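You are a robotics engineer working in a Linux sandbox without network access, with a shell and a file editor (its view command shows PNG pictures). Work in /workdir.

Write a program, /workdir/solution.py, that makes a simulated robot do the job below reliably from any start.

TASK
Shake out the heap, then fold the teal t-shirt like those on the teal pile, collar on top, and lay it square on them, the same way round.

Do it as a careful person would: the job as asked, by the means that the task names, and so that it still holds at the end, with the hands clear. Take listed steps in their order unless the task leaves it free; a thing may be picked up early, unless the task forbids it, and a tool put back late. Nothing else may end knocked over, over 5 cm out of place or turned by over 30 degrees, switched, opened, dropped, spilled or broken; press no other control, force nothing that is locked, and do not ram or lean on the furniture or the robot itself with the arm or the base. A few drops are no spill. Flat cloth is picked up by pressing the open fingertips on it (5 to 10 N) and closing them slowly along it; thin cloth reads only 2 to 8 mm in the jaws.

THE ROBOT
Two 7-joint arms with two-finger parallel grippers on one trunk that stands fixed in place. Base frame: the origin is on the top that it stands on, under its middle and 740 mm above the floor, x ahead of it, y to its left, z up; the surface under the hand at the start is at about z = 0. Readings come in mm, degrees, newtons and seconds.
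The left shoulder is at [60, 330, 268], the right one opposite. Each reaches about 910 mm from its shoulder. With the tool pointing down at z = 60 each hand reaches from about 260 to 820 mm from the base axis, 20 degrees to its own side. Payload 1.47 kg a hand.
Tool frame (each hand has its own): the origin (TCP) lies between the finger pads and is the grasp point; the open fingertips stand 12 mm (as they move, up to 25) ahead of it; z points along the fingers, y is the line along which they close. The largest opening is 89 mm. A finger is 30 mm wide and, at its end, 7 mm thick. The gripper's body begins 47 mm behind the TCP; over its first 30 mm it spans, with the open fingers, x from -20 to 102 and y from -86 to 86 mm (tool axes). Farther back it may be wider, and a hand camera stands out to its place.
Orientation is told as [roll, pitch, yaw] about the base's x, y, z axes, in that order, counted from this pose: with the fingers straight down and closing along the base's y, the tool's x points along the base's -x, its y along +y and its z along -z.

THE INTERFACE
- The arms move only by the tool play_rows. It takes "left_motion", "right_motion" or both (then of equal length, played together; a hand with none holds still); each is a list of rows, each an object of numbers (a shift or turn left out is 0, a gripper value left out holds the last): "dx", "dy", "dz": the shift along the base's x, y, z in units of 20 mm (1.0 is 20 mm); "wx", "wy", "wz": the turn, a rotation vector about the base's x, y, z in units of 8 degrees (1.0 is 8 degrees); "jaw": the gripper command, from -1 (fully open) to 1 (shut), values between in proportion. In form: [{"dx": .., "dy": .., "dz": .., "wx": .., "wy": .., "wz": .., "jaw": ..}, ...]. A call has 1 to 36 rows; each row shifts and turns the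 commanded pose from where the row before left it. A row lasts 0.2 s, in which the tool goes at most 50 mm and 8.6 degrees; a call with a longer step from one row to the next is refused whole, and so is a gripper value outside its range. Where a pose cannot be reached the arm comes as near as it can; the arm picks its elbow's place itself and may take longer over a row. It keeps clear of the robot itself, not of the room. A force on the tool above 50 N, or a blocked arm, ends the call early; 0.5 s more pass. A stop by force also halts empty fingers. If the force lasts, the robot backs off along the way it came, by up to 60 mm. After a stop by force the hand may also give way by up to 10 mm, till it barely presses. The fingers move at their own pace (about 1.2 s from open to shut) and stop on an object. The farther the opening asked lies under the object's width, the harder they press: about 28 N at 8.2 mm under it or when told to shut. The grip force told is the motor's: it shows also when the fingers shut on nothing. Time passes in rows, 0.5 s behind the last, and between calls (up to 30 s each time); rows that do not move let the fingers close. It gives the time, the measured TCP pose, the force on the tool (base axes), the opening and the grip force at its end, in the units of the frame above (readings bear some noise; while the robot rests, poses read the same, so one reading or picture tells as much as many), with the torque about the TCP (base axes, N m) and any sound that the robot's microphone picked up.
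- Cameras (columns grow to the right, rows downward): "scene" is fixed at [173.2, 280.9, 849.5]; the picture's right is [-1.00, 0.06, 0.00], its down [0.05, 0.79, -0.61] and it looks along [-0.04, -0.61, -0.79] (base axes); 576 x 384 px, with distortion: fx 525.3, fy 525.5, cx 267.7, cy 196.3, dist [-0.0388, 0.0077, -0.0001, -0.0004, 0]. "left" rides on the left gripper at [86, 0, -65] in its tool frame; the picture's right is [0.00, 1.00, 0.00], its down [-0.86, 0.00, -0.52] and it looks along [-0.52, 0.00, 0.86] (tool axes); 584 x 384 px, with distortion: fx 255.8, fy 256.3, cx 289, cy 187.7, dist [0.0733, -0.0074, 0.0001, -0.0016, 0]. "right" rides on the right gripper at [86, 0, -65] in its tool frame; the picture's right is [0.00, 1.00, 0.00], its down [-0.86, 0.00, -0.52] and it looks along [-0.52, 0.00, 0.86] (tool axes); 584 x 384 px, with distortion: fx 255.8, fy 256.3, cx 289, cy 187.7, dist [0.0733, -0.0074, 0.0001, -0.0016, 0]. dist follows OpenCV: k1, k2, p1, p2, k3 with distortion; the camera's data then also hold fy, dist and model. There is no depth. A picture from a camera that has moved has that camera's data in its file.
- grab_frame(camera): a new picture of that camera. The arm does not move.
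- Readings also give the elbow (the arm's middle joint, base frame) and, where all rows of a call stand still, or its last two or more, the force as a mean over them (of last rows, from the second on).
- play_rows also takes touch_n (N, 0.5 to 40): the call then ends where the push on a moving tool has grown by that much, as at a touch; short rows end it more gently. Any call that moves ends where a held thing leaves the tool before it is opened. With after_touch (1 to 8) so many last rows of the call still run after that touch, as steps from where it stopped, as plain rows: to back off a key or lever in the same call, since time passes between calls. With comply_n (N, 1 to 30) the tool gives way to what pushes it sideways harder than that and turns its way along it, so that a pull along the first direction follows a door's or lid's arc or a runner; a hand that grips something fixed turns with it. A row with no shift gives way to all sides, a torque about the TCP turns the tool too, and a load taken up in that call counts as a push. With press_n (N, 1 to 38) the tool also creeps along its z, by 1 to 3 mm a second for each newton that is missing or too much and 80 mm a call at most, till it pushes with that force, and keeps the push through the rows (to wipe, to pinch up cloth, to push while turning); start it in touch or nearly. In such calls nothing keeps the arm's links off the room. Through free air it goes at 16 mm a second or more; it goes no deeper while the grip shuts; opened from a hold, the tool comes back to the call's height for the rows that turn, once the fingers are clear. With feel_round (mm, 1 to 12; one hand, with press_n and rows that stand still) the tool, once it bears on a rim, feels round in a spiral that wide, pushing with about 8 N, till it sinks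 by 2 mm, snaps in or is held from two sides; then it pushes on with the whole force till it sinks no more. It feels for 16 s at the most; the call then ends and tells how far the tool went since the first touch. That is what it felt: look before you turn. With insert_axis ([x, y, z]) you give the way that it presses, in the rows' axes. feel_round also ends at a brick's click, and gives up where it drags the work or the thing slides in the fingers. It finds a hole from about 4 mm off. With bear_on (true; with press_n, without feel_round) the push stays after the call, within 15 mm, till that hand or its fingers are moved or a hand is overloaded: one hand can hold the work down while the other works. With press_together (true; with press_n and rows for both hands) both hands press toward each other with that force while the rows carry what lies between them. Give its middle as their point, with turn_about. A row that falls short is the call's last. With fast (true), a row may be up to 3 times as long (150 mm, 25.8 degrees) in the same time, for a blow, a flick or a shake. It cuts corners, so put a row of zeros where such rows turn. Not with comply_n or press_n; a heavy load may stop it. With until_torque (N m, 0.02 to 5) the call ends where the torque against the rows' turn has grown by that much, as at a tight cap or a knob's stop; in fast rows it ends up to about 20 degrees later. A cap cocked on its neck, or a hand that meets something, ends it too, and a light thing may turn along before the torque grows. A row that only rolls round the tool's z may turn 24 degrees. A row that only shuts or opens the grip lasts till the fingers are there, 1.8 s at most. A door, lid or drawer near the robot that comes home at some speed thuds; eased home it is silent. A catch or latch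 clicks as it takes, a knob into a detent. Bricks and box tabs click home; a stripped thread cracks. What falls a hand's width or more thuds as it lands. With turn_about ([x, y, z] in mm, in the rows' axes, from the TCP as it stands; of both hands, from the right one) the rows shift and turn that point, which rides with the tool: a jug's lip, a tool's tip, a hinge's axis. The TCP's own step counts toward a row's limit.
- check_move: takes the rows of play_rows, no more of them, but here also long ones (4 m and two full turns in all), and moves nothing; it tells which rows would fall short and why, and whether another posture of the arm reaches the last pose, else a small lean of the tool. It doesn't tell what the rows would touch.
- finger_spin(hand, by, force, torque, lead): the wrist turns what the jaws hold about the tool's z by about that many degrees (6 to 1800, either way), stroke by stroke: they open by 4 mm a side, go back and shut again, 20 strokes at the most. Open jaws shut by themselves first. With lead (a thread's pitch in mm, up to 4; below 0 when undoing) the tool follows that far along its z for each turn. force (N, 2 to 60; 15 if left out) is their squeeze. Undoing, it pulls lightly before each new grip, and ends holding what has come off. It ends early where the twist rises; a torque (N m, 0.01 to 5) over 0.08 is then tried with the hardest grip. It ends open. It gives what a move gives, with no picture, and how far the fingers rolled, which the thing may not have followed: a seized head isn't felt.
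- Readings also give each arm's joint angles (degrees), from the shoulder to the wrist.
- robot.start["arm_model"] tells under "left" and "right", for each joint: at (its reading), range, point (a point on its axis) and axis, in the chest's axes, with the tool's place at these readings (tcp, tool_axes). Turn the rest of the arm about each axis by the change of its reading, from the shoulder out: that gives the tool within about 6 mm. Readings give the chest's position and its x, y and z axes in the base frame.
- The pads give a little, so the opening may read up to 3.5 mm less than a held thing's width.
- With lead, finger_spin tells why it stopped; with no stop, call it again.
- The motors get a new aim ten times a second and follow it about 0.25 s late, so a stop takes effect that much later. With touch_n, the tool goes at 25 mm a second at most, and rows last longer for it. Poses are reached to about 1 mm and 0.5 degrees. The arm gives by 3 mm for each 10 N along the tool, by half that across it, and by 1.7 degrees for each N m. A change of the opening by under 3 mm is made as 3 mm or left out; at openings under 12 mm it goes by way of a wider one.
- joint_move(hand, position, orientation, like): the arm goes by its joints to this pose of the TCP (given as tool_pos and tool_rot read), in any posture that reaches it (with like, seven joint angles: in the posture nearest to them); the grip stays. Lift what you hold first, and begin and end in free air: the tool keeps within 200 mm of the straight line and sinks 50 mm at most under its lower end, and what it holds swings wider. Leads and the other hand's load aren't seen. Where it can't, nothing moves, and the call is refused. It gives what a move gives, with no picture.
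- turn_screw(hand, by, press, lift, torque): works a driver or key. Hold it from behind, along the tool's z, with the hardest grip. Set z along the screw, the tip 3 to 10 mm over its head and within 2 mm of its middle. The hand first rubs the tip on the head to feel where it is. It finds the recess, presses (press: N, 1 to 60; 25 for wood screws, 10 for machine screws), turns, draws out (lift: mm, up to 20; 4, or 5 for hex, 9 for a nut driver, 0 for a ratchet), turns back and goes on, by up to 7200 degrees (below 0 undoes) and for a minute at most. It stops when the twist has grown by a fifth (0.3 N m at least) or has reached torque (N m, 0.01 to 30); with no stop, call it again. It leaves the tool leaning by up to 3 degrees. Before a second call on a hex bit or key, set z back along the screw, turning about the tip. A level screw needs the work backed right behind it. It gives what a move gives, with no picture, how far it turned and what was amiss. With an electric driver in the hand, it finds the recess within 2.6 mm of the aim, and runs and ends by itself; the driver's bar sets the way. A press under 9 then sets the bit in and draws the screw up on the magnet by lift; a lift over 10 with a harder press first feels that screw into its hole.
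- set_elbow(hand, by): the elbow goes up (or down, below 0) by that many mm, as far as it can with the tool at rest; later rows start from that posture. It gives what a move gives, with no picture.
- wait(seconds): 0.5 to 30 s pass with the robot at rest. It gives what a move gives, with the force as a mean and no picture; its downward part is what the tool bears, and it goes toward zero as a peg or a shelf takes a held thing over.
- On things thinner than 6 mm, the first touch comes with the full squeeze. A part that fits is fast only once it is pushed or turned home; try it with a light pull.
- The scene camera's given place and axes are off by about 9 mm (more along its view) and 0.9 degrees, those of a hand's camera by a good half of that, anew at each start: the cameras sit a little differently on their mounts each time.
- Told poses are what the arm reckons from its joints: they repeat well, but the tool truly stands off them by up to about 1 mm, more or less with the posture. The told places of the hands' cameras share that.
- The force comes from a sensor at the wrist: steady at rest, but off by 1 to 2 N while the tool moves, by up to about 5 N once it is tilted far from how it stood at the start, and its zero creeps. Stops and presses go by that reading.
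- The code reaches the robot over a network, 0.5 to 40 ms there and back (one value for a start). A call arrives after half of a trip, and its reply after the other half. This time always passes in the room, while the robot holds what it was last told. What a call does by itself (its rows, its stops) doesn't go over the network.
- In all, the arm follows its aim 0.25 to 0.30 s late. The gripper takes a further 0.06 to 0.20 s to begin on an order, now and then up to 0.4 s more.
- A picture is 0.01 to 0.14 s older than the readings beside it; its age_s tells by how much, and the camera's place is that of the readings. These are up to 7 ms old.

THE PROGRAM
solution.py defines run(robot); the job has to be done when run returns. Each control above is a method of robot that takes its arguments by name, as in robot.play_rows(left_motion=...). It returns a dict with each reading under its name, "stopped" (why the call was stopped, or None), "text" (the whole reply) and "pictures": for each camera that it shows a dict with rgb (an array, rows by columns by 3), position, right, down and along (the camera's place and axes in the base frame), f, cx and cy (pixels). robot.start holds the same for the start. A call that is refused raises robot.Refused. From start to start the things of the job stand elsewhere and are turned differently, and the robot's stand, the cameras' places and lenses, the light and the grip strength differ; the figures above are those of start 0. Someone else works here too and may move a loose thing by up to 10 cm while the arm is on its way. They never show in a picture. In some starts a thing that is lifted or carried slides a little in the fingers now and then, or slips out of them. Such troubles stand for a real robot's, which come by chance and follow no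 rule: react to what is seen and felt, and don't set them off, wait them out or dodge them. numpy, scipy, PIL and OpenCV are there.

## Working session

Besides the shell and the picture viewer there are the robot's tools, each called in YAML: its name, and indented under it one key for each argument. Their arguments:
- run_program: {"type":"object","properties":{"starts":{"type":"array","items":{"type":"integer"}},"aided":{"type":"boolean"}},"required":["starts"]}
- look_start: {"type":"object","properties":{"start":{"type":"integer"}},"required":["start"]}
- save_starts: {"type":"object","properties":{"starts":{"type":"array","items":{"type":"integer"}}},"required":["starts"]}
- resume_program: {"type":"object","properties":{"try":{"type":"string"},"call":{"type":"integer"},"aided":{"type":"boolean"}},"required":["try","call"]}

Start 0 reads:
clock: 0.0
left_tool_pos: [462.4, -24.9, 328.6]
left_tool_rot: [0.0, 0.0, 0.1]
left_contact_force: [0.0, 0.0, 0.0]
left_moment: [0.0, 0.0, 0.0]
left_finger_gap: 88.8
left_grip_force: 0.1
left_joint angles: [34.7, 11.8, 7.8, 86.0, -1.6, 82.4, -137.5]
left_elbow: [147.0, 261.0, 544.0]
right_tool_pos: [444.6, -461.5, 269.9]
right_tool_rot: [0.1, 0.1, 0.1]
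right_contact_force: [0.0, 0.0, 0.0]
right_moment: [0.0, 0.0, 0.0]
right_finger_gap: 88.8
right_grip_force: 0.1
right_joint angles: [-75.5, -21.9, 49.3, 123.6, 17.4, 72.0, 146.1]
right_elbow: [79.0, -244.9, 553.0]
chest position: [-0.2, 0.2, 267.9]
chest axes: [[1.0, 0.0004, 0.0], [-0.0004, 1.0, 0.0], [0.0, 0.0, 1.0]]
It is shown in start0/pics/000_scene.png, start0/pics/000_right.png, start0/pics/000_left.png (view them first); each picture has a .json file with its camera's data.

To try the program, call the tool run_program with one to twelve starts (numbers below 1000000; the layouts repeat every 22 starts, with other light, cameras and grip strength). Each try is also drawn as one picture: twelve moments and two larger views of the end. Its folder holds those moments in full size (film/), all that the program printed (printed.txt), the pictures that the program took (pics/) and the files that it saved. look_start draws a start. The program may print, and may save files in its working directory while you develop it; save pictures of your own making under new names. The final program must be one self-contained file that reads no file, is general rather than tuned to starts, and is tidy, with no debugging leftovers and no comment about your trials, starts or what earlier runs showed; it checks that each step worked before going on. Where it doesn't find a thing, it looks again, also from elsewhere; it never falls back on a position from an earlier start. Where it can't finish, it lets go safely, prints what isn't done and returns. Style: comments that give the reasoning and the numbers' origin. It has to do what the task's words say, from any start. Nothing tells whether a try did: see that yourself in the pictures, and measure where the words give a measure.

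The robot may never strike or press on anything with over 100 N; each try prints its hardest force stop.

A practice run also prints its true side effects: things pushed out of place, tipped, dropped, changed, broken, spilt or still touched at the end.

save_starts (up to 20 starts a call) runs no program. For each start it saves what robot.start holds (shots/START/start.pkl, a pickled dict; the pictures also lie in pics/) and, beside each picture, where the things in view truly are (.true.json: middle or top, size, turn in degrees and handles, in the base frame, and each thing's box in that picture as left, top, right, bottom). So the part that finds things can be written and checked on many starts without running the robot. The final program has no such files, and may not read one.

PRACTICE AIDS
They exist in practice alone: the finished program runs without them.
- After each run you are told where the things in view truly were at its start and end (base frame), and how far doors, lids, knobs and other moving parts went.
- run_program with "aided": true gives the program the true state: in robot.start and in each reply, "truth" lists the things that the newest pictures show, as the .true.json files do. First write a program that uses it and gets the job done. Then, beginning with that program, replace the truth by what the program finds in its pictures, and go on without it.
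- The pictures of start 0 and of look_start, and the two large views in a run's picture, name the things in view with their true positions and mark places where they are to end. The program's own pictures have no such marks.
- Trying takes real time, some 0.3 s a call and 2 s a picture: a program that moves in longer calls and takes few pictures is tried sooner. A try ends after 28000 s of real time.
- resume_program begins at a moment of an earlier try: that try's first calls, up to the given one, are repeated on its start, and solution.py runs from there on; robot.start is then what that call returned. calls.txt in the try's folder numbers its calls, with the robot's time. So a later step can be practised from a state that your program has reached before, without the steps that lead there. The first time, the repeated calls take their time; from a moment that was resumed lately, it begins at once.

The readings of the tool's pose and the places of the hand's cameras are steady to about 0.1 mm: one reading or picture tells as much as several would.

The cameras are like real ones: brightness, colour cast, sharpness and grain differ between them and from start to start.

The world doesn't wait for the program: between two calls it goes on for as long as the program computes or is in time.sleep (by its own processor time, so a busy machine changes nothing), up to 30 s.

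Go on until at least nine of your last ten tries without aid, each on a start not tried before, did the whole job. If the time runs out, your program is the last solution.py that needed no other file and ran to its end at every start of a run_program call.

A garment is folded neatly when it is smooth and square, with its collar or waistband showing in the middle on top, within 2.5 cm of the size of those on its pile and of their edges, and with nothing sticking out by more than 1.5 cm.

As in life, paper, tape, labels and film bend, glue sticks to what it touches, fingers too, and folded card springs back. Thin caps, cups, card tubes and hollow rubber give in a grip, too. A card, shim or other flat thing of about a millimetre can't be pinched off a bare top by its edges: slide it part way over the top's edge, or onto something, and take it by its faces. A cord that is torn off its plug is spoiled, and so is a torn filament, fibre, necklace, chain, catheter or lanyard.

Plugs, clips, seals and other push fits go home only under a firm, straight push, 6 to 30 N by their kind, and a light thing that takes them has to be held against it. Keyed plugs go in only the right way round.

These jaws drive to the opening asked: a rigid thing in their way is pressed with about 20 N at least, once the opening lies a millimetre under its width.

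```bash
cd /workdir; ls -laR . | head -50; cat start0/pics/*.json | head -150; nproc; free -g
```

```text
.:
total 16
drwxr-xr-x  4 agent agent 4096 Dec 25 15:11 .
drwxr-xr-x 22 root  root  4096 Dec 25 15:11 ..
drwxr-xr-x  2 agent agent 4096 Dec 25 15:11 pics
drwxr-xr-x  3 agent agent 4096 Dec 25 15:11 start0

./pics:
total 8
drwxr-xr-x 2 agent agent 4096 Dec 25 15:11 .
drwxr-xr-x 4 agent agent 4096 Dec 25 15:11 ..

./start0:
total 12
drwxr-xr-x 3 agent agent 4096 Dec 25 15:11 .
drwxr-xr-x 4 agent agent 4096 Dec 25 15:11 ..
drwxr-xr-x 2 agent agent 4096 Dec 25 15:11 pics

./start0/pics:
total 812
drwxr-xr-x 2 agent agent   4096 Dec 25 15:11 .
drwxr-xr-x 3 agent agent   4096 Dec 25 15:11 ..
-rw-r--r-- 1 agent agent    273 Jan  1  1970 000_left.json
-rw-r--r-- 1 agent agent 245766 Jan  1  1970 000_left.png
-rw-r--r-- 1 agent agent    272 Jan  1  1970 000_right.json
-rw-r--r-- 1 agent agent 277001 Jan  1  1970 000_right.png
-rw-r--r-- 1 agent agent    272 Jan  1  1970 000_scene.json
-rw-r--r-- 1 agent agent 278881 Jan  1  1970 000_scene.png
{"position": [376.2, -24.5, 392.9], "right": [-0.0009, 1.0, -0.0009], "down": [0.8556, 0.0012, 0.5176], "along": [0.5176, -0.0003, -0.8556], "f": 255.8, "cx": 289.0, "cy": 187.7, "fy": 256.3, "dist": [0.0733, -0.0074, 0.0001, -0.0016, 0], "model": "radial", "age_s": 0.047}{"position": [358.6, -461.9, 334.5], "right": [-0.0022, 1.0, 0.0002], "down": [0.8562, 0.0018, 0.5168], "along": [0.5168, 0.0013, -0.8562], "f": 255.8, "cx": 289.0, "cy": 187.7, "fy": 256.3, "dist": [0.0733, -0.0074, 0.0001, -0.0016, 0], "model": "radial", "age_s": 0.032}{"position": [173.2, 280.9, 849.5], "right": [-0.9981, 0.062, 0.0], "down": [0.0489, 0.787, -0.615], "along": [-0.0382, -0.6138, -0.7885], "f": 525.3, "cx": 267.7, "cy": 196.3, "fy": 525.5, "dist": [-0.0388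, 0.0077, -0.0001, -0.0004, 0], "model": "radial", "age_s": 0.052}2
               total        used        free      shared  buff/cache   available
Mem:               3           0           3           0           0           3
Swap:              0           0           0
```

View /workdir/start0/pics/000_scene.png

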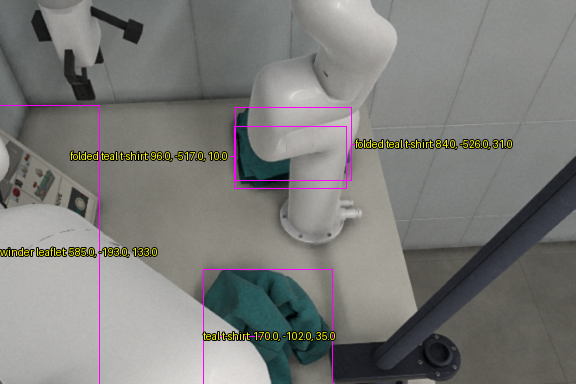

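View /workdir/start0/pics/000_left.png

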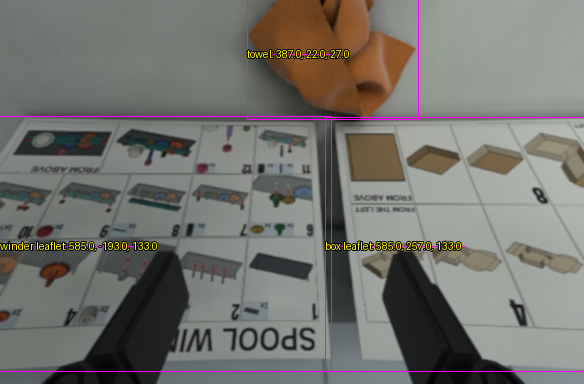

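View /workdir/start0/pics/000_right.png

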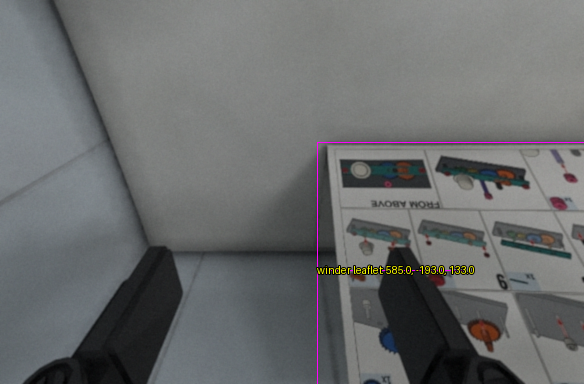

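save_starts:
  starts: [0,1,2,3,4,5,6,7,8,9,10,11,12,13,14,15,16,17,18,19]

```text
shots/0: start.pkl, pics/000_scene.true.json, pics/000_right.true.json, pics/000_left.true.json
shots/1: start.pkl, pics/000_scene.true.json, pics/000_right.true.json, pics/000_left.true.json
shots/2: start.pkl, pics/000_scene.true.json, pics/000_right.true.json, pics/000_left.true.json
shots/3: start.pkl, pics/000_scene.true.json, pics/000_right.true.json, pics/000_left.true.json
shots/4: start.pkl, pics/000_scene.true.json, pics/000_right.true.json, pics/000_left.true.json
shots/5: start.pkl, pics/000_scene.true.json, pics/000_right.true.json, pics/000_left.true.json
shots/6: start.pkl, pics/000_scene.true.json, pics/000_right.true.json, pics/000_left.true.json
shots/7: start.pkl, pics/000_scene.true.json, pics/000_right.true.json, pics/000_left.true.json
shots/8: start.pkl, pics/000_scene.true.json, pics/000_right.true.json, pics/000_left.true.json
shots/9: start.pkl, pics/000_scene.true.json, pics/000_right.true.json, pics/000_left.true.json
shots/10: start.pkl, pics/000_scene.true.json, pics/000_right.true.json, pics/000_left.true.json
shots/11: start.pkl, pics/000_scene.true.json, pics/000_right.true.json, pics/000_left.true.json
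shots/12: start.pkl, pics/000_scene.true.json, pics/000_right.true.json, pics/000_left.true.json
shots/13: start.pkl, pics/000_scene.true.json, pics/000_right.true.json, pics/000_left.true.json
shots/14: start.pkl, pics/000_scene.true.json, pics/000_right.true.json, pics/000_left.true.json
shots/15: start.pkl, pics/000_scene.true.json, pics/000_right.true.json, pics/000_left.true.json
shots/16: start.pkl, pics/000_scene.true.json, pics/000_right.true.json, pics/000_left.true.json
shots/17: start.pkl, pics/000_scene.true.json, pics/000_right.true.json, pics/000_left.true.json
shots/18: start.pkl, pics/000_scene.true.json, pics/000_right.true.json, pics/000_left.true.json
shots/19: start.pkl, pics/000_scene.true.json, pics/000_right.true.json, pics/000_left.true.json
```

look_start:
  start: 1

```text
clock: 0.0
left_tool_pos: [316.3, -47.1, 375.8]
left_tool_rot: [0.0, 0.0, 0.0]
left_contact_force: [0.0, 0.0, 0.0]
left_moment: [0.0, 0.0, 0.0]
left_finger_gap: 88.8
left_grip_force: 0.1
left_joint angles: [49.3, -3.7, 6.2, 96.8, 0.4, 86.8, -124.6]
left_elbow: [76.9, 301.0, 564.0]
right_tool_pos: [347.0, -538.9, 374.1]
right_tool_rot: [0.0, 0.0, -0.1]
right_contact_force: [0.0, 0.0, 0.0]
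right_moment: [0.0, 0.0, 0.0]
right_finger_gap: 88.8
right_grip_force: 0.0
right_joint angles: [-54.9, -24.0, 14.4, 115.4, 5.8, 87.9, 138.1]
right_elbow: [28.8, -263.0, 556.0]
chest position: [0.0, -0.1, 268.1]
chest axes: [[1.0, 0.0, 0.0], [0.0, 1.0, 0.0], [0.0, 0.0, 1.0]]
pictures: runs/002_start1/pics/000_scene.png, runs/002_start1/pics/000_right.png, runs/002_start1/pics/000_left.png
```

save_starts:
  starts: [20,21,22,23,24,25,44,45]

```text
shots/20: start.pkl, pics/000_scene.true.json, pics/000_right.true.json, pics/000_left.true.json
shots/21: start.pkl, pics/000_scene.true.json, pics/000_right.true.json, pics/000_left.true.json
shots/22: start.pkl, pics/000_scene.true.json, pics/000_right.true.json, pics/000_left.true.json
shots/23: start.pkl, pics/000_scene.true.json, pics/000_right.true.json, pics/000_left.true.json
shots/24: start.pkl, pics/000_scene.true.json, pics/000_right.true.json, pics/000_left.true.json
shots/25: start.pkl, pics/000_scene.true.json, pics/000_right.true.json, pics/000_left.true.json
shots/44: start.pkl, pics/000_scene.true.json, pics/000_right.true.json, pics/000_left.true.json
shots/45: start.pkl, pics/000_scene.true.json, pics/000_right.true.json, pics/000_left.true.json
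```

```bash
cd /workdir; ls shots/0 shots/0/pics; cat shots/0/pics/*.true.json; python3 -c "
import pickle,pprint
d=pickle.load(open('shots/0/start.pkl','rb'))
for k,v in d.items():
    if k=='pictures':
        for c,p in v.items(): print(c,{a:(b if a!='rgb' else b.shape) for a,b in p.items()})
    else: print(k); pprint.pprint(v,width=200)
"; python3 -V; pip list 2>/dev/null
```

```text
shots/0:
pics
start.pkl

shots/0/pics:
000_left.json
000_left.png
000_left.true.json
000_right.json
000_right.png
000_right.true.json
000_scene.json
000_scene.png
000_scene.true.json
{"time_s": 0.0, "things": [{"name": "teal t-shirt", "centre": [170.0, -102.0, 35.0], "corners": [[55.0, -73.0, 3.0], [221.0, -188.0, 61.0], [266.0, -105.0, 33.0], [151.0, 21.0, 5.0]], "top_z": 103.0, "own_corners": [[195.0, -163.0, 1.0], [147.0, -112.0, 1.0], [180.0, 5.0, 1.0], [209.0, -78.0, 1.0]], "lies_open": 0.17, "neck": [191.0, -87.0, 77.0]}, {"name": "towel", "centre": [387.0, 22.0, 27.0], "corners": [[324.0, 0.0, 50.0], [377.0, -73.0, 27.0], [480.0, 91.0, 15.0], [393.0, 145.0, 1.0]], "top_z": 67.0, "own_corners": [[327.0, 22.0, 1.0], [389.0, -48.0, 19.0], [324.0, 0.0, 50.0], [393.0, 145.0, 1.0]], "lies_open": 0.22, "box": [247, -13, 418, 119]}, {"name": "winder leaflet", "centre": [585.0, -193.0, 133.0], "size": [420.0, 193.0, 265.0], "yaw": -90.0, "tilt": 0, "foot_top_z": [0.0, 265.0], "box": [-32, 116, 331, 371]}, {"name": "box leaflet", "centre": [585.0, 257.0, 133.0], "size": [420.0, 193.0, 265.0], "yaw": -90.0, "tilt": 0, "foot_top_z": [0.0, 265.0], "box": [325, 117, 607, 371]}, {"name": "folded teal t-shirt", "centre": [84.0, -526.0, 31.0], "size": [215.0, 244.0, 21.0], "yaw": -84.0, "tilt": 0, "foot_top_z": [21.0, 41.0]}, {"name": "folded teal t-shirt", "centre": [96.0, -517.0, 10.0], "size":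 [215.0, 244.0, 21.0], "yaw": -86.0, "tilt": 0, "foot_top_z": [-2.0, 22.0]}]}{"time_s": 0.0, "things": [{"name": "teal t-shirt", "centre": [170.0, -102.0, 35.0], "corners": [[55.0, -73.0, 3.0], [221.0, -188.0, 61.0], [266.0, -105.0, 33.0], [151.0, 21.0, 5.0]], "top_z": 103.0, "own_corners": [[195.0, -163.0, 1.0], [147.0, -112.0, 1.0], [180.0, 5.0, 1.0], [209.0, -78.0, 1.0]], "lies_open": 0.17, "neck": [191.0, -87.0, 77.0]}, {"name": "towel", "centre": [387.0, 22.0, 27.0], "corners": [[324.0, 0.0, 50.0], [377.0, -73.0, 27.0], [480.0, 91.0, 15.0], [393.0, 145.0, 1.0]], "top_z": 67.0, "own_corners": [[327.0, 22.0, 1.0], [389.0, -48.0, 19.0], [324.0, 0.0, 50.0], [393.0, 145.0, 1.0]], "lies_open": 0.22}, {"name": "winder leaflet", "centre": [585.0, -193.0, 133.0], "size": [420.0, 193.0, 265.0], "yaw": -90.0, "tilt": 0, "foot_top_z": [0.0, 265.0], "box": [317, 142, 609, 399]}, {"name": "box leaflet", "centre": [585.0, 257.0, 133.0], "size": [420.0, 193.0, 265.0], "yaw": -90.0, "tilt": 0, "foot_top_z": [0.0, 265.0]}, {"name": "folded teal t-shirt", "centre": [84.0, -526.0, 31.0], "size": [215.0, 244.0, 21.0], "yaw": -84.0, "tilt": 0, "foot_top_z": [21.0, 41.0]}, {"name": "folded teal t-shirt", "centre": [96.0, -517.0, 10.0], "size": [215.0, 244.0, 21.0], "yaw": -86.0, "tilt": 0, "foot_top_z": [-2.0, 22.0]}]}{"time_s": 0.0, "things": [{"name": "teal t-shirt", "centre": [170.0, -102.0, 35.0], "corners": [[55.0, -73.0, 3.0], [221.0, -188.0, 61.0], [266.0, -105.0, 33.0], [151.0, 21.0, 5.0]], "top_z": 103.0, "own_corners": [[195.0, -163.0, 1.0], [147.0, -112.0, 1.0], [180.0, 5.0, 1.0], [209.0, -78.0, 1.0]], "lies_open": 0.17, "neck": [191.0, -87.0, 77.0], "box": [203, 269, 332, 403]}, {"name": "towel", "centre": [387.0, 22.0, 27.0], "corners": [[324.0, 0.0, 50.0], [377.0, -73.0, 27.0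], [480.0, 91.0, 15.0], [393.0, 145.0, 1.0]], "top_z": 67.0, "own_corners": [[327.0, 22.0, 1.0], [389.0, -48.0, 19.0], [324.0, 0.0, 50.0], [393.0, 145.0, 1.0]], "lies_open": 0.22}, {"name": "winder leaflet", "centre": [585.0, -193.0, 133.0], "size": [420.0, 193.0, 265.0], "yaw": -90.0, "tilt": 0, "foot_top_z": [0.0, 265.0], "box": [-44, 105, 99, 405]}, {"name": "box leaflet", "centre": [585.0, 257.0, 133.0], "size": [420.0, 193.0, 265.0], "yaw": -90.0, "tilt": 0, "foot_top_z": [0.0, 265.0]}, {"name": "folded teal t-shirt", "centre": [84.0, -526.0, 31.0], "size": [215.0, 244.0, 21.0], "yaw": -84.0, "tilt": 0, "foot_top_z": [21.0, 41.0], "box": [235, 107, 351, 180]}, {"name": "folded teal t-shirt", "centre": [96.0, -517.0, 10.0], "size": [215.0, 244.0, 21.0], "yaw": -86.0, "tilt": 0, "foot_top_z": [-2.0, 22.0], "box": [234, 126, 346, 188]}]}stopped
None
text
('clock: 0.0\n'
 'left_tool_pos: [462.4, -24.9, 328.6]\n'
 'left_tool_rot: [0.0, 0.0, 0.1]\n'
 'left_contact_force: [0.0, 0.0, 0.0]\n'
 'left_moment: [0.0, 0.0, 0.0]\n'
 'left_finger_gap: 88.8\n'
 'left_grip_force: 0.1\n'
 'left_joint angles: [34.7, 11.8, 7.8, 86.0, -1.6, 82.4, -137.5]\n'
 'left_elbow: [147.0, 261.0, 544.0]\n'
 'right_tool_pos: [444.6, -461.5, 269.9]\n'
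 'right_tool_rot: [0.1, 0.1, 0.1]\n'
 'right_contact_force: [0.0, 0.0, 0.0]\n'
 'right_moment: [0.0, 0.0, 0.0]\n'
 'right_finger_gap: 88.8\n'
 'right_grip_force: 0.1\n'
 'right_joint angles: [-75.5, -21.9, 49.3, 123.6, 17.4, 72.0, 146.1]\n'
 'right_elbow: [79.0, -244.9, 553.0]\n'
 'chest position: [-0.2, 0.2, 267.9]\n'
 'chest axes: [[1.0, 0.0004, 0.0], [-0.0004, 1.0, 0.0], [0.0, 0.0, 1.0]]')
clock
0.0
left_tool_pos
[462.4, -24.9, 328.6]
left_tool_rot
[0.0, 0.0, 0.1]
left_contact_force
[0.0, 0.0, 0.0]
left_moment
[0.0, 0.0, 0.0]
left_finger_gap
88.8
left_grip_force
0.1
left_joint angles
[34.7, 11.8, 7.8, 86.0, -1.6, 82.4, -137.5]
left_elbow
[147.0, 261.0, 544.0]
right_tool_pos
[444.6, -461.5, 269.9]
right_tool_rot
[0.1, 0.1, 0.1]
right_contact_force
[0.0, 0.0, 0.0]
right_moment
[0.0, 0.0, 0.0]
right_finger_gap
88.8
right_grip_force
0.1
right_joint angles
[-75.5, -21.9, 49.3, 123.6, 17.4, 72.0, 146.1]
right_elbow
[79.0, -244.9, 553.0]
chest position
[-0.2, 0.2, 267.9]
chest axes
[[1.0, 0.0004, 0.0], [-0.0004, 1.0, 0.0], [0.0, 0.0, 1.0]]
scene {'position': array([173.2, 280.9, 849.5]), 'right': array([-0.9981,  0.062 ,  0.    ]), 'down': array([ 0.0489,  0.787 , -0.615 ]), 'along': array([-0.0382, -0.6138, -0.7885]), 'f': 525.3, 'cx': 267.7, 'cy': 196.3, 'fy': 525.5, 'dist': array([-0.0388,  0.0077, -0.0001, -0.0004,  0.    ]), 'model': 'radial', 'age_s': 0.052, 'rgb': (384, 576, 3)}
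right {'position': array([ 358.6, -461.9,  334.5]), 'right': array([-2.2e-03,  1.0e+00,  2.0e-04]), 'down': array([0.8562, 0.0018, 0.5168]), 'along': array([ 0.5168,  0.0013, -0.8562]), 'f': 255.8, 'cx': 289.0, 'cy': 187.7, 'fy': 256.3, 'dist': array([ 0.0733, -0.0074,  0.0001, -0.0016,  0.    ]), 'model': 'radial', 'age_s': 0.032, 'rgb': (384, 584, 3)}
left {'position': array([376.2, -24.5, 392.9]), 'right': array([-9.e-04,  1.e+00, -9.e-04]), 'down': array([0.8556, 0.0012, 0.5176]), 'along': array([ 5.176e-01, -3.000e-04, -8.556e-01]), 'f': 255.8, 'cx': 289.0, 'cy': 187.7, 'fy': 256.3, 'dist': array([ 0.0733, -0.0074,  0.0001, -0.0016,  0.    ]), 'model': 'radial', 'age_s': 0.047, 'rgb': (384, 584, 3)}
arm_model
{'left': {'at': [34.69, 11.76, 7.78, 85.97, -1.6, 82.35, -137.45],
          'axis': [[0.0, 0.0, -1.0], [0.5691, 0.8222, 0.0], [-0.1676, 0.116, -0.979], [0.6729, 0.7392, -0.0276], [-0.7305, 0.6699, 0.1327], [0.6759, 0.737, 0.0], [-0.0003, 0.0003, 1.0]],
          'point': [[60.0, 330.0, 0.0], [60.0, 330.0, 0.0], [109.1, 296.0, 286.9], [146.9, 261.2, 276.3], [406.2, 26.4, 307.6], [406.2, 26.4, 307.6], [462.2, -25.0, 210.7]],
          'range': [[-175.0, 175.0], [-116.0, 118.0], [-175.0, 175.0], [-3.0, 181.0], [-175.0, 175.0], [-95.0, 178.0], [-175.0, 175.0]],
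          'slides': [False, False, False, False, False, False, False],
          'tcp': [462.3, -25.1, 60.9],
          'tool_axes': [[-1.0, -0.0005, -0.0003], [-0.0005, 1.0, -0.0003], [0.0003, -0.0003, -1.0]]},
 'right': {'at': [-75.48, -21.95, 49.33, 123.56, 17.36, 72.02, 146.06],
           'axis': [[0.0, 0.0, 1.0], [0.9681, 0.2506, 0.0], [-0.0937, 0.3618, 0.9275], [0.4546, 0.8444, -0.2834], [0.7899, -0.5293, -0.3098], [0.5568, 0.8307, 0.0003], [-0.0009, 0.0009, -1.0]],
           'point': [[60.0, -330.0, 0.0], [60.0, -330.0, 0.0], [32.6, -224.0, 271.8], [79.1, -244.7, 284.6], [381.5, -419.6, 248.8], [381.5, -419.6, 248.8], [444.5, -461.8, 151.7]],
           'range': [[-175.0, 175.0], [-116.0, 118.0], [-175.0, 175.0], [-3.0, 181.0], [-175.0, 175.0], [-95.0, 178.0], [-175.0, 175.0]],
           'slides': [False, False, False, False, False, False, False],
           'tcp': [444.4, -461.7, 1.9],
           'tool_axes': [[-1.0, -0.0018, 0.0009], [-0.0018, 1.0, 0.0009], [-0.0009, 0.0009, -1.0]]}}
Python 3.13.15
```

```bash
cd /workdir; python3 -c "
import json,pickle
for s in list(range(26))+[44,45]:
    t=json.load(open(f'shots/{s}/pics/000_scene.true.json'))
    d=pickle.load(open(f'shots/{s}/start.pkl','rb'))
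    print('==',s,'L',d['left_tool_pos'],'R',d['right_tool_pos'],'cam',d['pictures']['scene']['position'], d['pictures']['scene']['along'])
    for th in t['things']:
        print('   ',th['name'],th['centre'],th.get('size',''),th.get('yaw',''),th.get('top_z',''),th.get('lies_open',''))
"
python3 -c "
import cv2,numpy as np,scipy;print(cv2.__version__,np.__version__,scipy.__version__)
for k,ss in enumerate([range(0,12),range(12,24)]):
    ims=[cv2.imread(f'shots/{s}/pics/000_scene.png') for s in ss]
    ims=[cv2.resize(i,(480,320)) for i in ims]
    for i,s in zip(ims,ss): cv2.putText(i,str(s),(5,25),0,1,(0,0,255),2)
    cv2.imwrite(f'pics/m{k}.png',np.vstack([np.hstack(ims[i:i+4]) for i in range(0,12,4)]))
"; python3 -c "import matplotlib; print(matplotlib.__version__)"; which gcc g++ cc; python3 -c "import pkgutil; print([m.name for m in pkgutil.iter_modules() if 'site-packages' in str(m.module_finder)])"
```

```text
== 0 L [462.4, -24.9, 328.6] R [444.6, -461.5, 269.9] cam [173.2 280.9 849.5] [-0.0382 -0.6138 -0.7885]
    teal t-shirt [170.0, -102.0, 35.0]   103.0 0.17
    towel [387.0, 22.0, 27.0]   67.0 0.22
    winder leaflet [585.0, -193.0, 133.0] [420.0, 193.0, 265.0] -90.0  
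    box leaflet [585.0, 257.0, 133.0] [420.0, 193.0, 265.0] -90.0  
    folded teal t-shirt [84.0, -526.0, 31.0] [215.0, 244.0, 21.0] -84.0  
    folded teal t-shirt [96.0, -517.0, 10.0] [215.0, 244.0, 21.0] -86.0  
== 1 L [316.3, -47.1, 375.8] R [347.0, -538.9, 374.1] cam [478.2 358.1 642.5] [-0.5219 -0.6148 -0.5913]
    teal t-shirt [170.0, -102.0, 35.0]   103.0 0.17
    folded teal t-shirt [247.0, -537.0, 31.0] [215.0, 244.0, 21.0] -95.0  
    towel [387.0, 21.0, 27.0]   67.0 0.22
    folded teal t-shirt [256.0, -538.0, 10.0] [215.0, 244.0, 21.0] -97.0  
    winder leaflet [585.0, -193.0, 133.0] [420.0, 193.0, 265.0] -90.0  
== 2 L [388.5, -50.0, 296.5] R [378.4, -421.6, 297.2] cam [296.6 475.  593.8] [-0.3849 -0.781  -0.4919]
    teal t-shirt [120.0, -152.0, 35.0]   103.0 0.17
    towel [337.0, -28.0, 27.0]   67.0 0.22
    winder leaflet [535.0, -243.0, 133.0] [420.0, 193.0, 265.0] -90.0  
    box leaflet [535.0, 207.0, 133.0] [420.0, 193.0, 265.0] -90.0  
    folded teal t-shirt [90.0, -528.0, 31.0] [215.0, 244.0, 21.0] -88.0  
    folded teal t-shirt [99.0, -522.0, 10.0] [215.0, 244.0, 21.0] -90.0  
== 3 L [391.0, -30.3, 311.5] R [278.5, -413.9, 296.5] cam [ 546.7 -656.6  674.8] [-0.5436  0.5948 -0.5922]
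    teal t-shirt [210.0, -227.0, 36.0]   132.0 0.17
    towel [437.0, -129.0, 27.0]   67.0 0.22
    folded teal t-shirt [172.0, -565.0, 31.0] [215.0, 244.0, 21.0] -66.0  
    folded teal t-shirt [180.0, -557.0, 10.0] [215.0, 244.0, 21.0] -68.0  
    box leaflet [635.0, 107.0, 133.0] [420.0, 193.0, 265.0] -90.0  
    winder leaflet [635.0, -343.0, 133.0] [420.0, 193.0, 265.0] -90.0  
== 4 L [462.2, -12.5, 367.6] R [362.8, -480.4, 368.9] cam [-720.2 -213.6  804.5] [ 0.8661 -0.0195 -0.4995]
    teal t-shirt [210.0, -227.0, 36.0]   132.0 0.17
    box leaflet [635.0, 107.0, 133.0] [420.0, 193.0, 265.0] -90.0  
    towel [437.0, -129.0, 27.0]   67.0 0.22
    folded teal t-shirt [174.0, -565.0, 31.0] [215.0, 244.0, 21.0] -117.0  
    folded teal t-shirt [184.0, -561.0, 10.0] [215.0, 244.0, 21.0] -119.0  
    winder leaflet [635.0, -343.0, 133.0] [420.0, 193.0, 265.0] -90.0  
== 5 L [370.2, 127.5, 335.7] R [410.0, -214.5, 314.5] cam [-180.8  340.1  737.9] [ 0.5502 -0.5058 -0.6645]
    teal t-shirt [192.0, -15.0, 35.0]   104.0 0.17
    towel [437.0, 72.0, 27.0]   67.0 0.22
    winder leaflet [635.0, -143.0, 133.0] [420.0, 193.0, 265.0] -90.0  
    folded teal t-shirt [280.0, -420.0, 31.0] [215.0, 244.0, 21.0] -66.0  
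    folded teal t-shirt [288.0, -411.0, 10.0] [215.0, 244.0, 21.0] -68.0  
    box leaflet [635.0, 307.0, 133.0] [420.0, 193.0, 265.0] -90.0  
== 6 L [385.4, -70.2, 331.4] R [355.7, -497.3, 321.0] cam [-468.1 -153.9  682.2] [ 0.8172 -0.0149 -0.5762]
    teal t-shirt [120.0, -152.0, 35.0]   103.0 0.17
    towel [337.0, -29.0, 27.0]   67.0 0.22
    winder leaflet [535.0, -243.0, 133.0] [420.0, 193.0, 265.0] -90.0  
    folded teal t-shirt [90.0, -571.0, 31.0] [215.0, 244.0, 21.0] -80.0  
    box leaflet [535.0, 207.0, 133.0] [420.0, 193.0, 265.0] -90.0  
    folded teal t-shirt [101.0, -559.0, 10.0] [215.0, 244.0, 21.0] -83.0  
== 7 L [450.0, 205.0, 284.9] R [352.5, -170.9, 371.7] cam [-71.6 479.5 751.9] [ 0.2529 -0.7276 -0.6377]
    teal t-shirt [192.0, -16.0, 35.0]   104.0 0.17
    box leaflet [635.0, 307.0, 133.0] [420.0, 193.0, 265.0] -90.0  
    towel [437.0, 71.0, 27.0]   67.0 0.22
    folded teal t-shirt [284.0, -364.0, 31.0] [215.0, 244.0, 21.0] -85.0  
    winder leaflet [635.0, -143.0, 133.0] [420.0, 193.0, 265.0] -90.0  
    folded teal t-shirt [296.0, -355.0, 10.0] [215.0, 244.0, 21.0] -88.0  
== 8 L [462.7, -3.5, 293.5] R [358.1, -374.0, 350.0] cam [-596.1 -502.8  962.4] [ 0.6849  0.328  -0.6506]
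    teal t-shirt [152.0, -91.0, 36.0]   131.0 0.17
    towel [387.0, 21.0, 27.0]   67.0 0.22
    winder leaflet [585.0, -193.0, 133.0] [420.0, 193.0, 265.0] -90.0  
    box leaflet [585.0, 257.0, 133.0] [420.0, 193.0, 265.0] -90.0  
    folded teal t-shirt [149.0, -527.0, 31.0] [215.0, 244.0, 21.0] -87.0  
    folded teal t-shirt [159.0, -521.0, 10.0] [215.0, 244.0, 21.0] -90.0  
== 9 L [491.5, -18.4, 274.5] R [371.9, -521.7, 337.2] cam [158.6 287.8 815.1] [-0.092  -0.5697 -0.8167]
    teal t-shirt [210.0, -127.0, 36.0]   132.0 0.17
    towel [437.0, -28.0, 27.0]   67.0 0.22
    folded teal t-shirt [266.0, -506.0, 31.0] [215.0, 244.0, 21.0] -98.0  
    box leaflet [635.0, 207.0, 133.0] [420.0, 193.0, 265.0] -90.0  
    winder leaflet [635.0, -243.0, 133.0] [420.0, 193.0, 265.0] -90.0  
    folded teal t-shirt [275.0, -510.0, 10.0] [215.0, 244.0, 21.0] -100.0  
== 10 L [319.5, -27.2, 373.4] R [438.4, -484.6, 282.3] cam [-812.2 -100.4  765.6] [ 0.875  -0.0587 -0.4805]
    teal t-shirt [120.0, -152.0, 35.0]   103.0 0.17
    winder leaflet [535.0, -243.0, 133.0] [420.0, 193.0, 265.0] -90.0  
    towel [337.0, -28.0, 27.0]   67.0 0.22
    folded teal t-shirt [109.0, -548.0, 31.0] [215.0, 244.0, 21.0] -116.0  
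    folded teal t-shirt [119.0, -544.0, 10.0] [215.0, 244.0, 21.0] -119.0  
    box leaflet [535.0, 207.0, 133.0] [420.0, 193.0, 265.0] -90.0  
== 11 L [461.6, -30.4, 268.6] R [402.5, -498.7, 278.0] cam [ 83.4 265.6 827. ] [ 0.0716 -0.6291 -0.774 ]
    teal t-shirt [192.0, -116.0, 35.0]   104.0 0.17
    towel [437.0, -29.0, 27.0]   67.0 0.22
    folded teal t-shirt [266.0, -508.0, 31.0] [215.0, 244.0, 21.0] -107.0  
    folded teal t-shirt [275.0, -508.0, 10.0] [215.0, 244.0, 21.0] -110.0  
    winder leaflet [635.0, -243.0, 133.0] [420.0, 193.0, 265.0] -90.0  
    box leaflet [635.0, 207.0, 133.0] [420.0, 193.0, 265.0] -90.0  
== 12 L [388.7, -46.7, 306.5] R [370.9, -523.1, 325.8] cam [350.1 292.6 687. ] [-0.3295 -0.5927 -0.7349]
    teal t-shirt [210.0, -227.0, 36.0]   132.0 0.17
    towel [437.0, -128.0, 27.0]   67.0 0.22
    folded teal t-shirt [214.0, -569.0, 31.0] [215.0, 244.0, 21.0] -81.0  
    folded teal t-shirt [225.0, -558.0, 10.0] [215.0, 244.0, 21.0] -84.0  
    box leaflet [635.0, 107.0, 133.0] [420.0, 193.0, 265.0] -90.0  
    winder leaflet [635.0, -343.0, 133.0] [420.0, 193.0, 265.0] -90.0  
== 13 L [319.5, -25.5, 375.6] R [283.6, -425.2, 277.4] cam [-738.6 -255.   875.6] [ 0.818   0.0893 -0.5683]
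    teal t-shirt [120.0, -152.0, 35.0]   103.0 0.17
    folded teal t-shirt [101.0, -546.0, 31.0] [215.0, 244.0, 21.0] -58.0  
    folded teal t-shirt [106.0, -538.0, 10.0] [215.0, 244.0, 21.0] -60.0  
    towel [337.0, -28.0, 27.0]   67.0 0.22
    winder leaflet [535.0, -243.0, 133.0] [420.0, 193.0, 265.0] -90.0  
    box leaflet [535.0, 207.0, 133.0] [420.0, 193.0, 265.0] -90.0  
== 14 L [384.5, -69.8, 345.5] R [351.3, -545.3, 328.1] cam [ 579.6 -598.5  824.9] [-0.4066  0.6249 -0.6665]
    teal t-shirt [210.0, -127.0, 36.0]   132.0 0.17
    folded teal t-shirt [243.0, -501.0, 31.0] [215.0, 244.0, 21.0] -97.0  
    towel [437.0, -28.0, 27.0]   67.0 0.22
    folded teal t-shirt [252.0, -504.0, 10.0] [215.0, 244.0, 21.0] -100.0  
    winder leaflet [635.0, -243.0, 133.0] [420.0, 193.0, 265.0] -90.0  
== 15 L [462.9, -19.1, 337.7] R [352.3, -535.5, 327.8] cam [412.  386.1 639. ] [-0.4319 -0.688  -0.5832]
    teal t-shirt [220.0, -152.0, 35.0]   103.0 0.17
    towel [437.0, -28.0, 27.0]   67.0 0.22
    folded teal t-shirt [235.0, -498.0, 31.0] [215.0, 244.0, 21.0] -93.0  
    folded teal t-shirt [244.0, -498.0, 10.0] [215.0, 244.0, 21.0] -96.0  
    winder leaflet [635.0, -243.0, 133.0] [420.0, 193.0, 265.0] -90.0  
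    box leaflet [635.0, 207.0, 133.0] [420.0, 193.0, 265.0] -90.0  
== 16 L [462.3, -18.4, 314.2] R [377.7, -487.1, 373.9] cam [-451.9 -192.6  716.9] [ 0.7982  0.0494 -0.6004]
    teal t-shirt [102.0, -141.0, 36.0]   131.0 0.17
    towel [337.0, -28.0, 27.0]   67.0 0.22
    winder leaflet [535.0, -243.0, 133.0] [420.0, 193.0, 265.0] -90.0  
    box leaflet [535.0, 207.0, 133.0] [420.0, 193.0, 265.0] -90.0  
    folded teal t-shirt [131.0, -534.0, 31.0] [215.0, 244.0, 21.0] -85.0  
    folded teal t-shirt [144.0, -526.0, 10.0] [215.0, 244.0, 21.0] -87.0  
== 17 L [519.2, -24.0, 287.0] R [353.0, -535.0, 365.2] cam [500.4 230.2 782.8] [-0.4967 -0.4905 -0.716 ]
    teal t-shirt [210.0, -227.0, 36.0]   132.0 0.17
    box leaflet [635.0, 107.0, 133.0] [420.0, 193.0, 265.0] -90.0  
    towel [437.0, -129.0, 27.0]   67.0 0.22
    folded teal t-shirt [179.0, -574.0, 31.0] [215.0, 244.0, 21.0] -115.0  
    folded teal t-shirt [189.0, -569.0, 10.0] [215.0, 244.0, 21.0] -118.0  
    winder leaflet [635.0, -343.0, 133.0] [420.0, 193.0, 265.0] -90.0  
== 18 L [384.9, -72.0, 356.7] R [289.6, -423.0, 272.8] cam [611.1 240.7 624.7] [-0.5883 -0.5543 -0.5888]
    teal t-shirt [220.0, -152.0, 35.0]   103.0 0.17
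    folded teal t-shirt [238.0, -542.0, 31.0] [215.0, 244.0, 21.0] -120.0  
    folded teal t-shirt [248.0, -539.0, 10.0] [215.0, 244.0, 21.0] -123.0  
    towel [437.0, -29.0, 27.0]   67.0 0.22
    winder leaflet [635.0, -243.0, 133.0] [420.0, 193.0, 265.0] -90.0  
== 19 L [462.4, -20.8, 361.4] R [342.0, -437.5, 371.6] cam [-728.7 -367.3  854.3] [ 0.8072  0.1804 -0.562 ]
    teal t-shirt [120.0, -152.0, 35.0]   103.0 0.17
    towel [337.0, -28.0, 27.0]   67.0 0.22
    winder leaflet [535.0, -243.0, 133.0] [420.0, 193.0, 265.0] -90.0  
    box leaflet [535.0, 207.0, 133.0] [420.0, 193.0, 265.0] -90.0  
== 20 L [385.0, 73.4, 298.3] R [485.5, -404.0, 276.0] cam [-15.1 288.  812.8] [ 0.2474 -0.6103 -0.7525]
    teal t-shirt [220.0, -52.0, 35.0]   103.0 0.17
    towel [437.0, 71.0, 27.0]   67.0 0.22
    folded teal t-shirt [294.0, -419.0, 31.0] [215.0, 244.0, 21.0] -93.0  
    folded teal t-shirt [303.0, -419.0, 10.0] [215.0, 244.0, 21.0] -95.0  
    winder leaflet [635.0, -143.0, 133.0] [420.0, 193.0, 265.0] -90.0  
    box leaflet [635.0, 307.0, 133.0] [420.0, 193.0, 265.0] -90.0  
== 21 L [380.7, 91.0, 368.9] R [362.1, -288.7, 357.9] cam [-185.  -472.7  773.9] [ 0.5456  0.5468 -0.6351]
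    teal t-shirt [202.0, -41.0, 36.0]   131.0 0.17
    towel [437.0, 72.0, 27.0]   67.0 0.22
    folded teal t-shirt [287.0, -464.0, 31.0] [215.0, 244.0, 21.0] -69.0  
    folded teal t-shirt [295.0, -453.0, 10.0] [215.0, 244.0, 21.0] -72.0  
    winder leaflet [635.0, -143.0, 133.0] [420.0, 193.0, 265.0] -90.0  
    box leaflet [635.0, 307.0, 133.0] [420.0, 193.0, 265.0] -90.0  
== 22 L [390.4, -30.0, 319.2] R [426.0, -478.1, 289.4] cam [458.9 323.4 735. ] [-0.5319 -0.473  -0.7024]
    teal t-shirt [170.0, -102.0, 35.0]   103.0 0.17
    towel [387.0, 21.0, 27.0]   67.0 0.22
    winder leaflet [585.0, -193.0, 133.0] [420.0, 193.0, 265.0] -90.0  
    box leaflet [585.0, 257.0, 133.0] [420.0, 193.0, 265.0] -90.0  
    folded teal t-shirt [84.0, -526.0, 31.0] [215.0, 244.0, 21.0] -84.0  
    folded teal t-shirt [96.0, -517.0, 10.0] [215.0, 244.0, 21.0] -86.0  
== 23 L [384.4, -73.7, 320.1] R [395.6, -444.6, 368.6] cam [ 522.5  656.8 1444.5] [-0.2361 -0.5647 -0.7908]
    teal t-shirt [170.0, -102.0, 35.0]   103.0 0.17
    towel [387.0, 21.0, 27.0]   67.0 0.22
    winder leaflet [585.0, -193.0, 133.0] [420.0, 193.0, 265.0] -90.0  
    folded teal t-shirt [247.0, -537.0, 31.0] [215.0, 244.0, 21.0] -95.0  
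    folded teal t-shirt [256.0, -538.0, 10.0] [215.0, 244.0, 21.0] -97.0  
== 24 L [388.8, -44.9, 293.3] R [353.6, -534.5, 375.2] cam [-483.2 -426.5  654.1] [ 0.8099  0.2595 -0.526 ]
    teal t-shirt [120.0, -152.0, 35.0]   103.0 0.17
    towel [337.0, -29.0, 27.0]   67.0 0.22
    winder leaflet [535.0, -243.0, 133.0] [420.0, 193.0, 265.0] -90.0  
    box leaflet [535.0, 207.0, 133.0] [420.0, 193.0, 265.0] -90.0  
    folded teal t-shirt [89.0, -528.0, 31.0] [215.0, 244.0, 21.0] -88.0  
    folded teal t-shirt [99.0, -522.0, 10.0] [215.0, 244.0, 21.0] -90.0  
== 25 L [462.6, -13.6, 349.2] R [398.9, -425.2, 326.1] cam [571.7 265.4 705.9] [-0.5786 -0.5048 -0.6406]
    teal t-shirt [210.0, -227.0, 36.0]   132.0 0.17
    box leaflet [635.0, 107.0, 133.0] [420.0, 193.0, 265.0] -90.0  
    winder leaflet [635.0, -343.0, 133.0] [420.0, 193.0, 265.0] -90.0  
    towel [437.0, -129.0, 27.0]   67.0 0.22
    folded teal t-shirt [172.0, -565.0, 31.0] [215.0, 244.0, 21.0] -66.0  
    folded teal t-shirt [180.0, -557.0, 10.0] [215.0, 244.0, 21.0] -68.0  
== 44 L [386.5, -62.2, 331.8] R [438.0, -469.8, 284.3] cam [-637.4 -412.   986.7] [ 0.7432  0.2007 -0.6383]
    teal t-shirt [170.0, -102.0, 35.0]   103.0 0.17
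    towel [387.0, 22.0, 27.0]   67.0 0.22
    winder leaflet [585.0, -193.0, 133.0] [420.0, 193.0, 265.0] -90.0  
    folded teal t-shirt [84.0, -526.0, 31.0] [215.0, 244.0, 21.0] -84.0  
    folded teal t-shirt [96.0, -517.0, 10.0] [215.0, 244.0, 21.0] -86.0  
    box leaflet [585.0, 257.0, 133.0] [420.0, 193.0, 265.0] -90.0  
== 45 L [317.4, -43.2, 369.3] R [342.5, -531.9, 375.9] cam [533.2 244.7 731. ] [-0.5886 -0.4153 -0.6936]
    teal t-shirt [170.0, -102.0, 35.0]   103.0 0.17
    towel [387.0, 22.0, 27.0]   67.0 0.22
    folded teal t-shirt [247.0, -537.0, 31.0] [215.0, 244.0, 21.0] -95.0  
    folded teal t-shirt [256.0, -538.0, 10.0] [215.0, 244.0, 21.0] -97.0  
    winder leaflet [585.0, -193.0, 133.0] [420.0, 193.0, 265.0] -90.0  
4.12.0 2.3.5 1.16.1
['OpenGL', 'PIL', 'absl', 'etils', 'fsspec', 'glfw', 'importlib_resources', 'mujoco', 'numpy', 'scipy', 'typing_extensions', 'zipp']Traceback (most recent call last):
  File "<string>", line 1, in <module>
    import matplotlib; print(matplotlib.__version__)
    ^^^^^^^^^^^^^^^^^
ModuleNotFoundError: No module named 'matplotlib'
which: no gcc in (/usr/local/sbin:/usr/local/bin:/usr/sbin:/usr/bin:/sbin:/bin)
which: no g++ in (/usr/local/sbin:/usr/local/bin:/usr/sbin:/usr/bin:/sbin:/bin)
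which: no cc in (/usr/local/sbin:/usr/local/bin:/usr/sbin:/usr/bin:/sbin:/bin)
```

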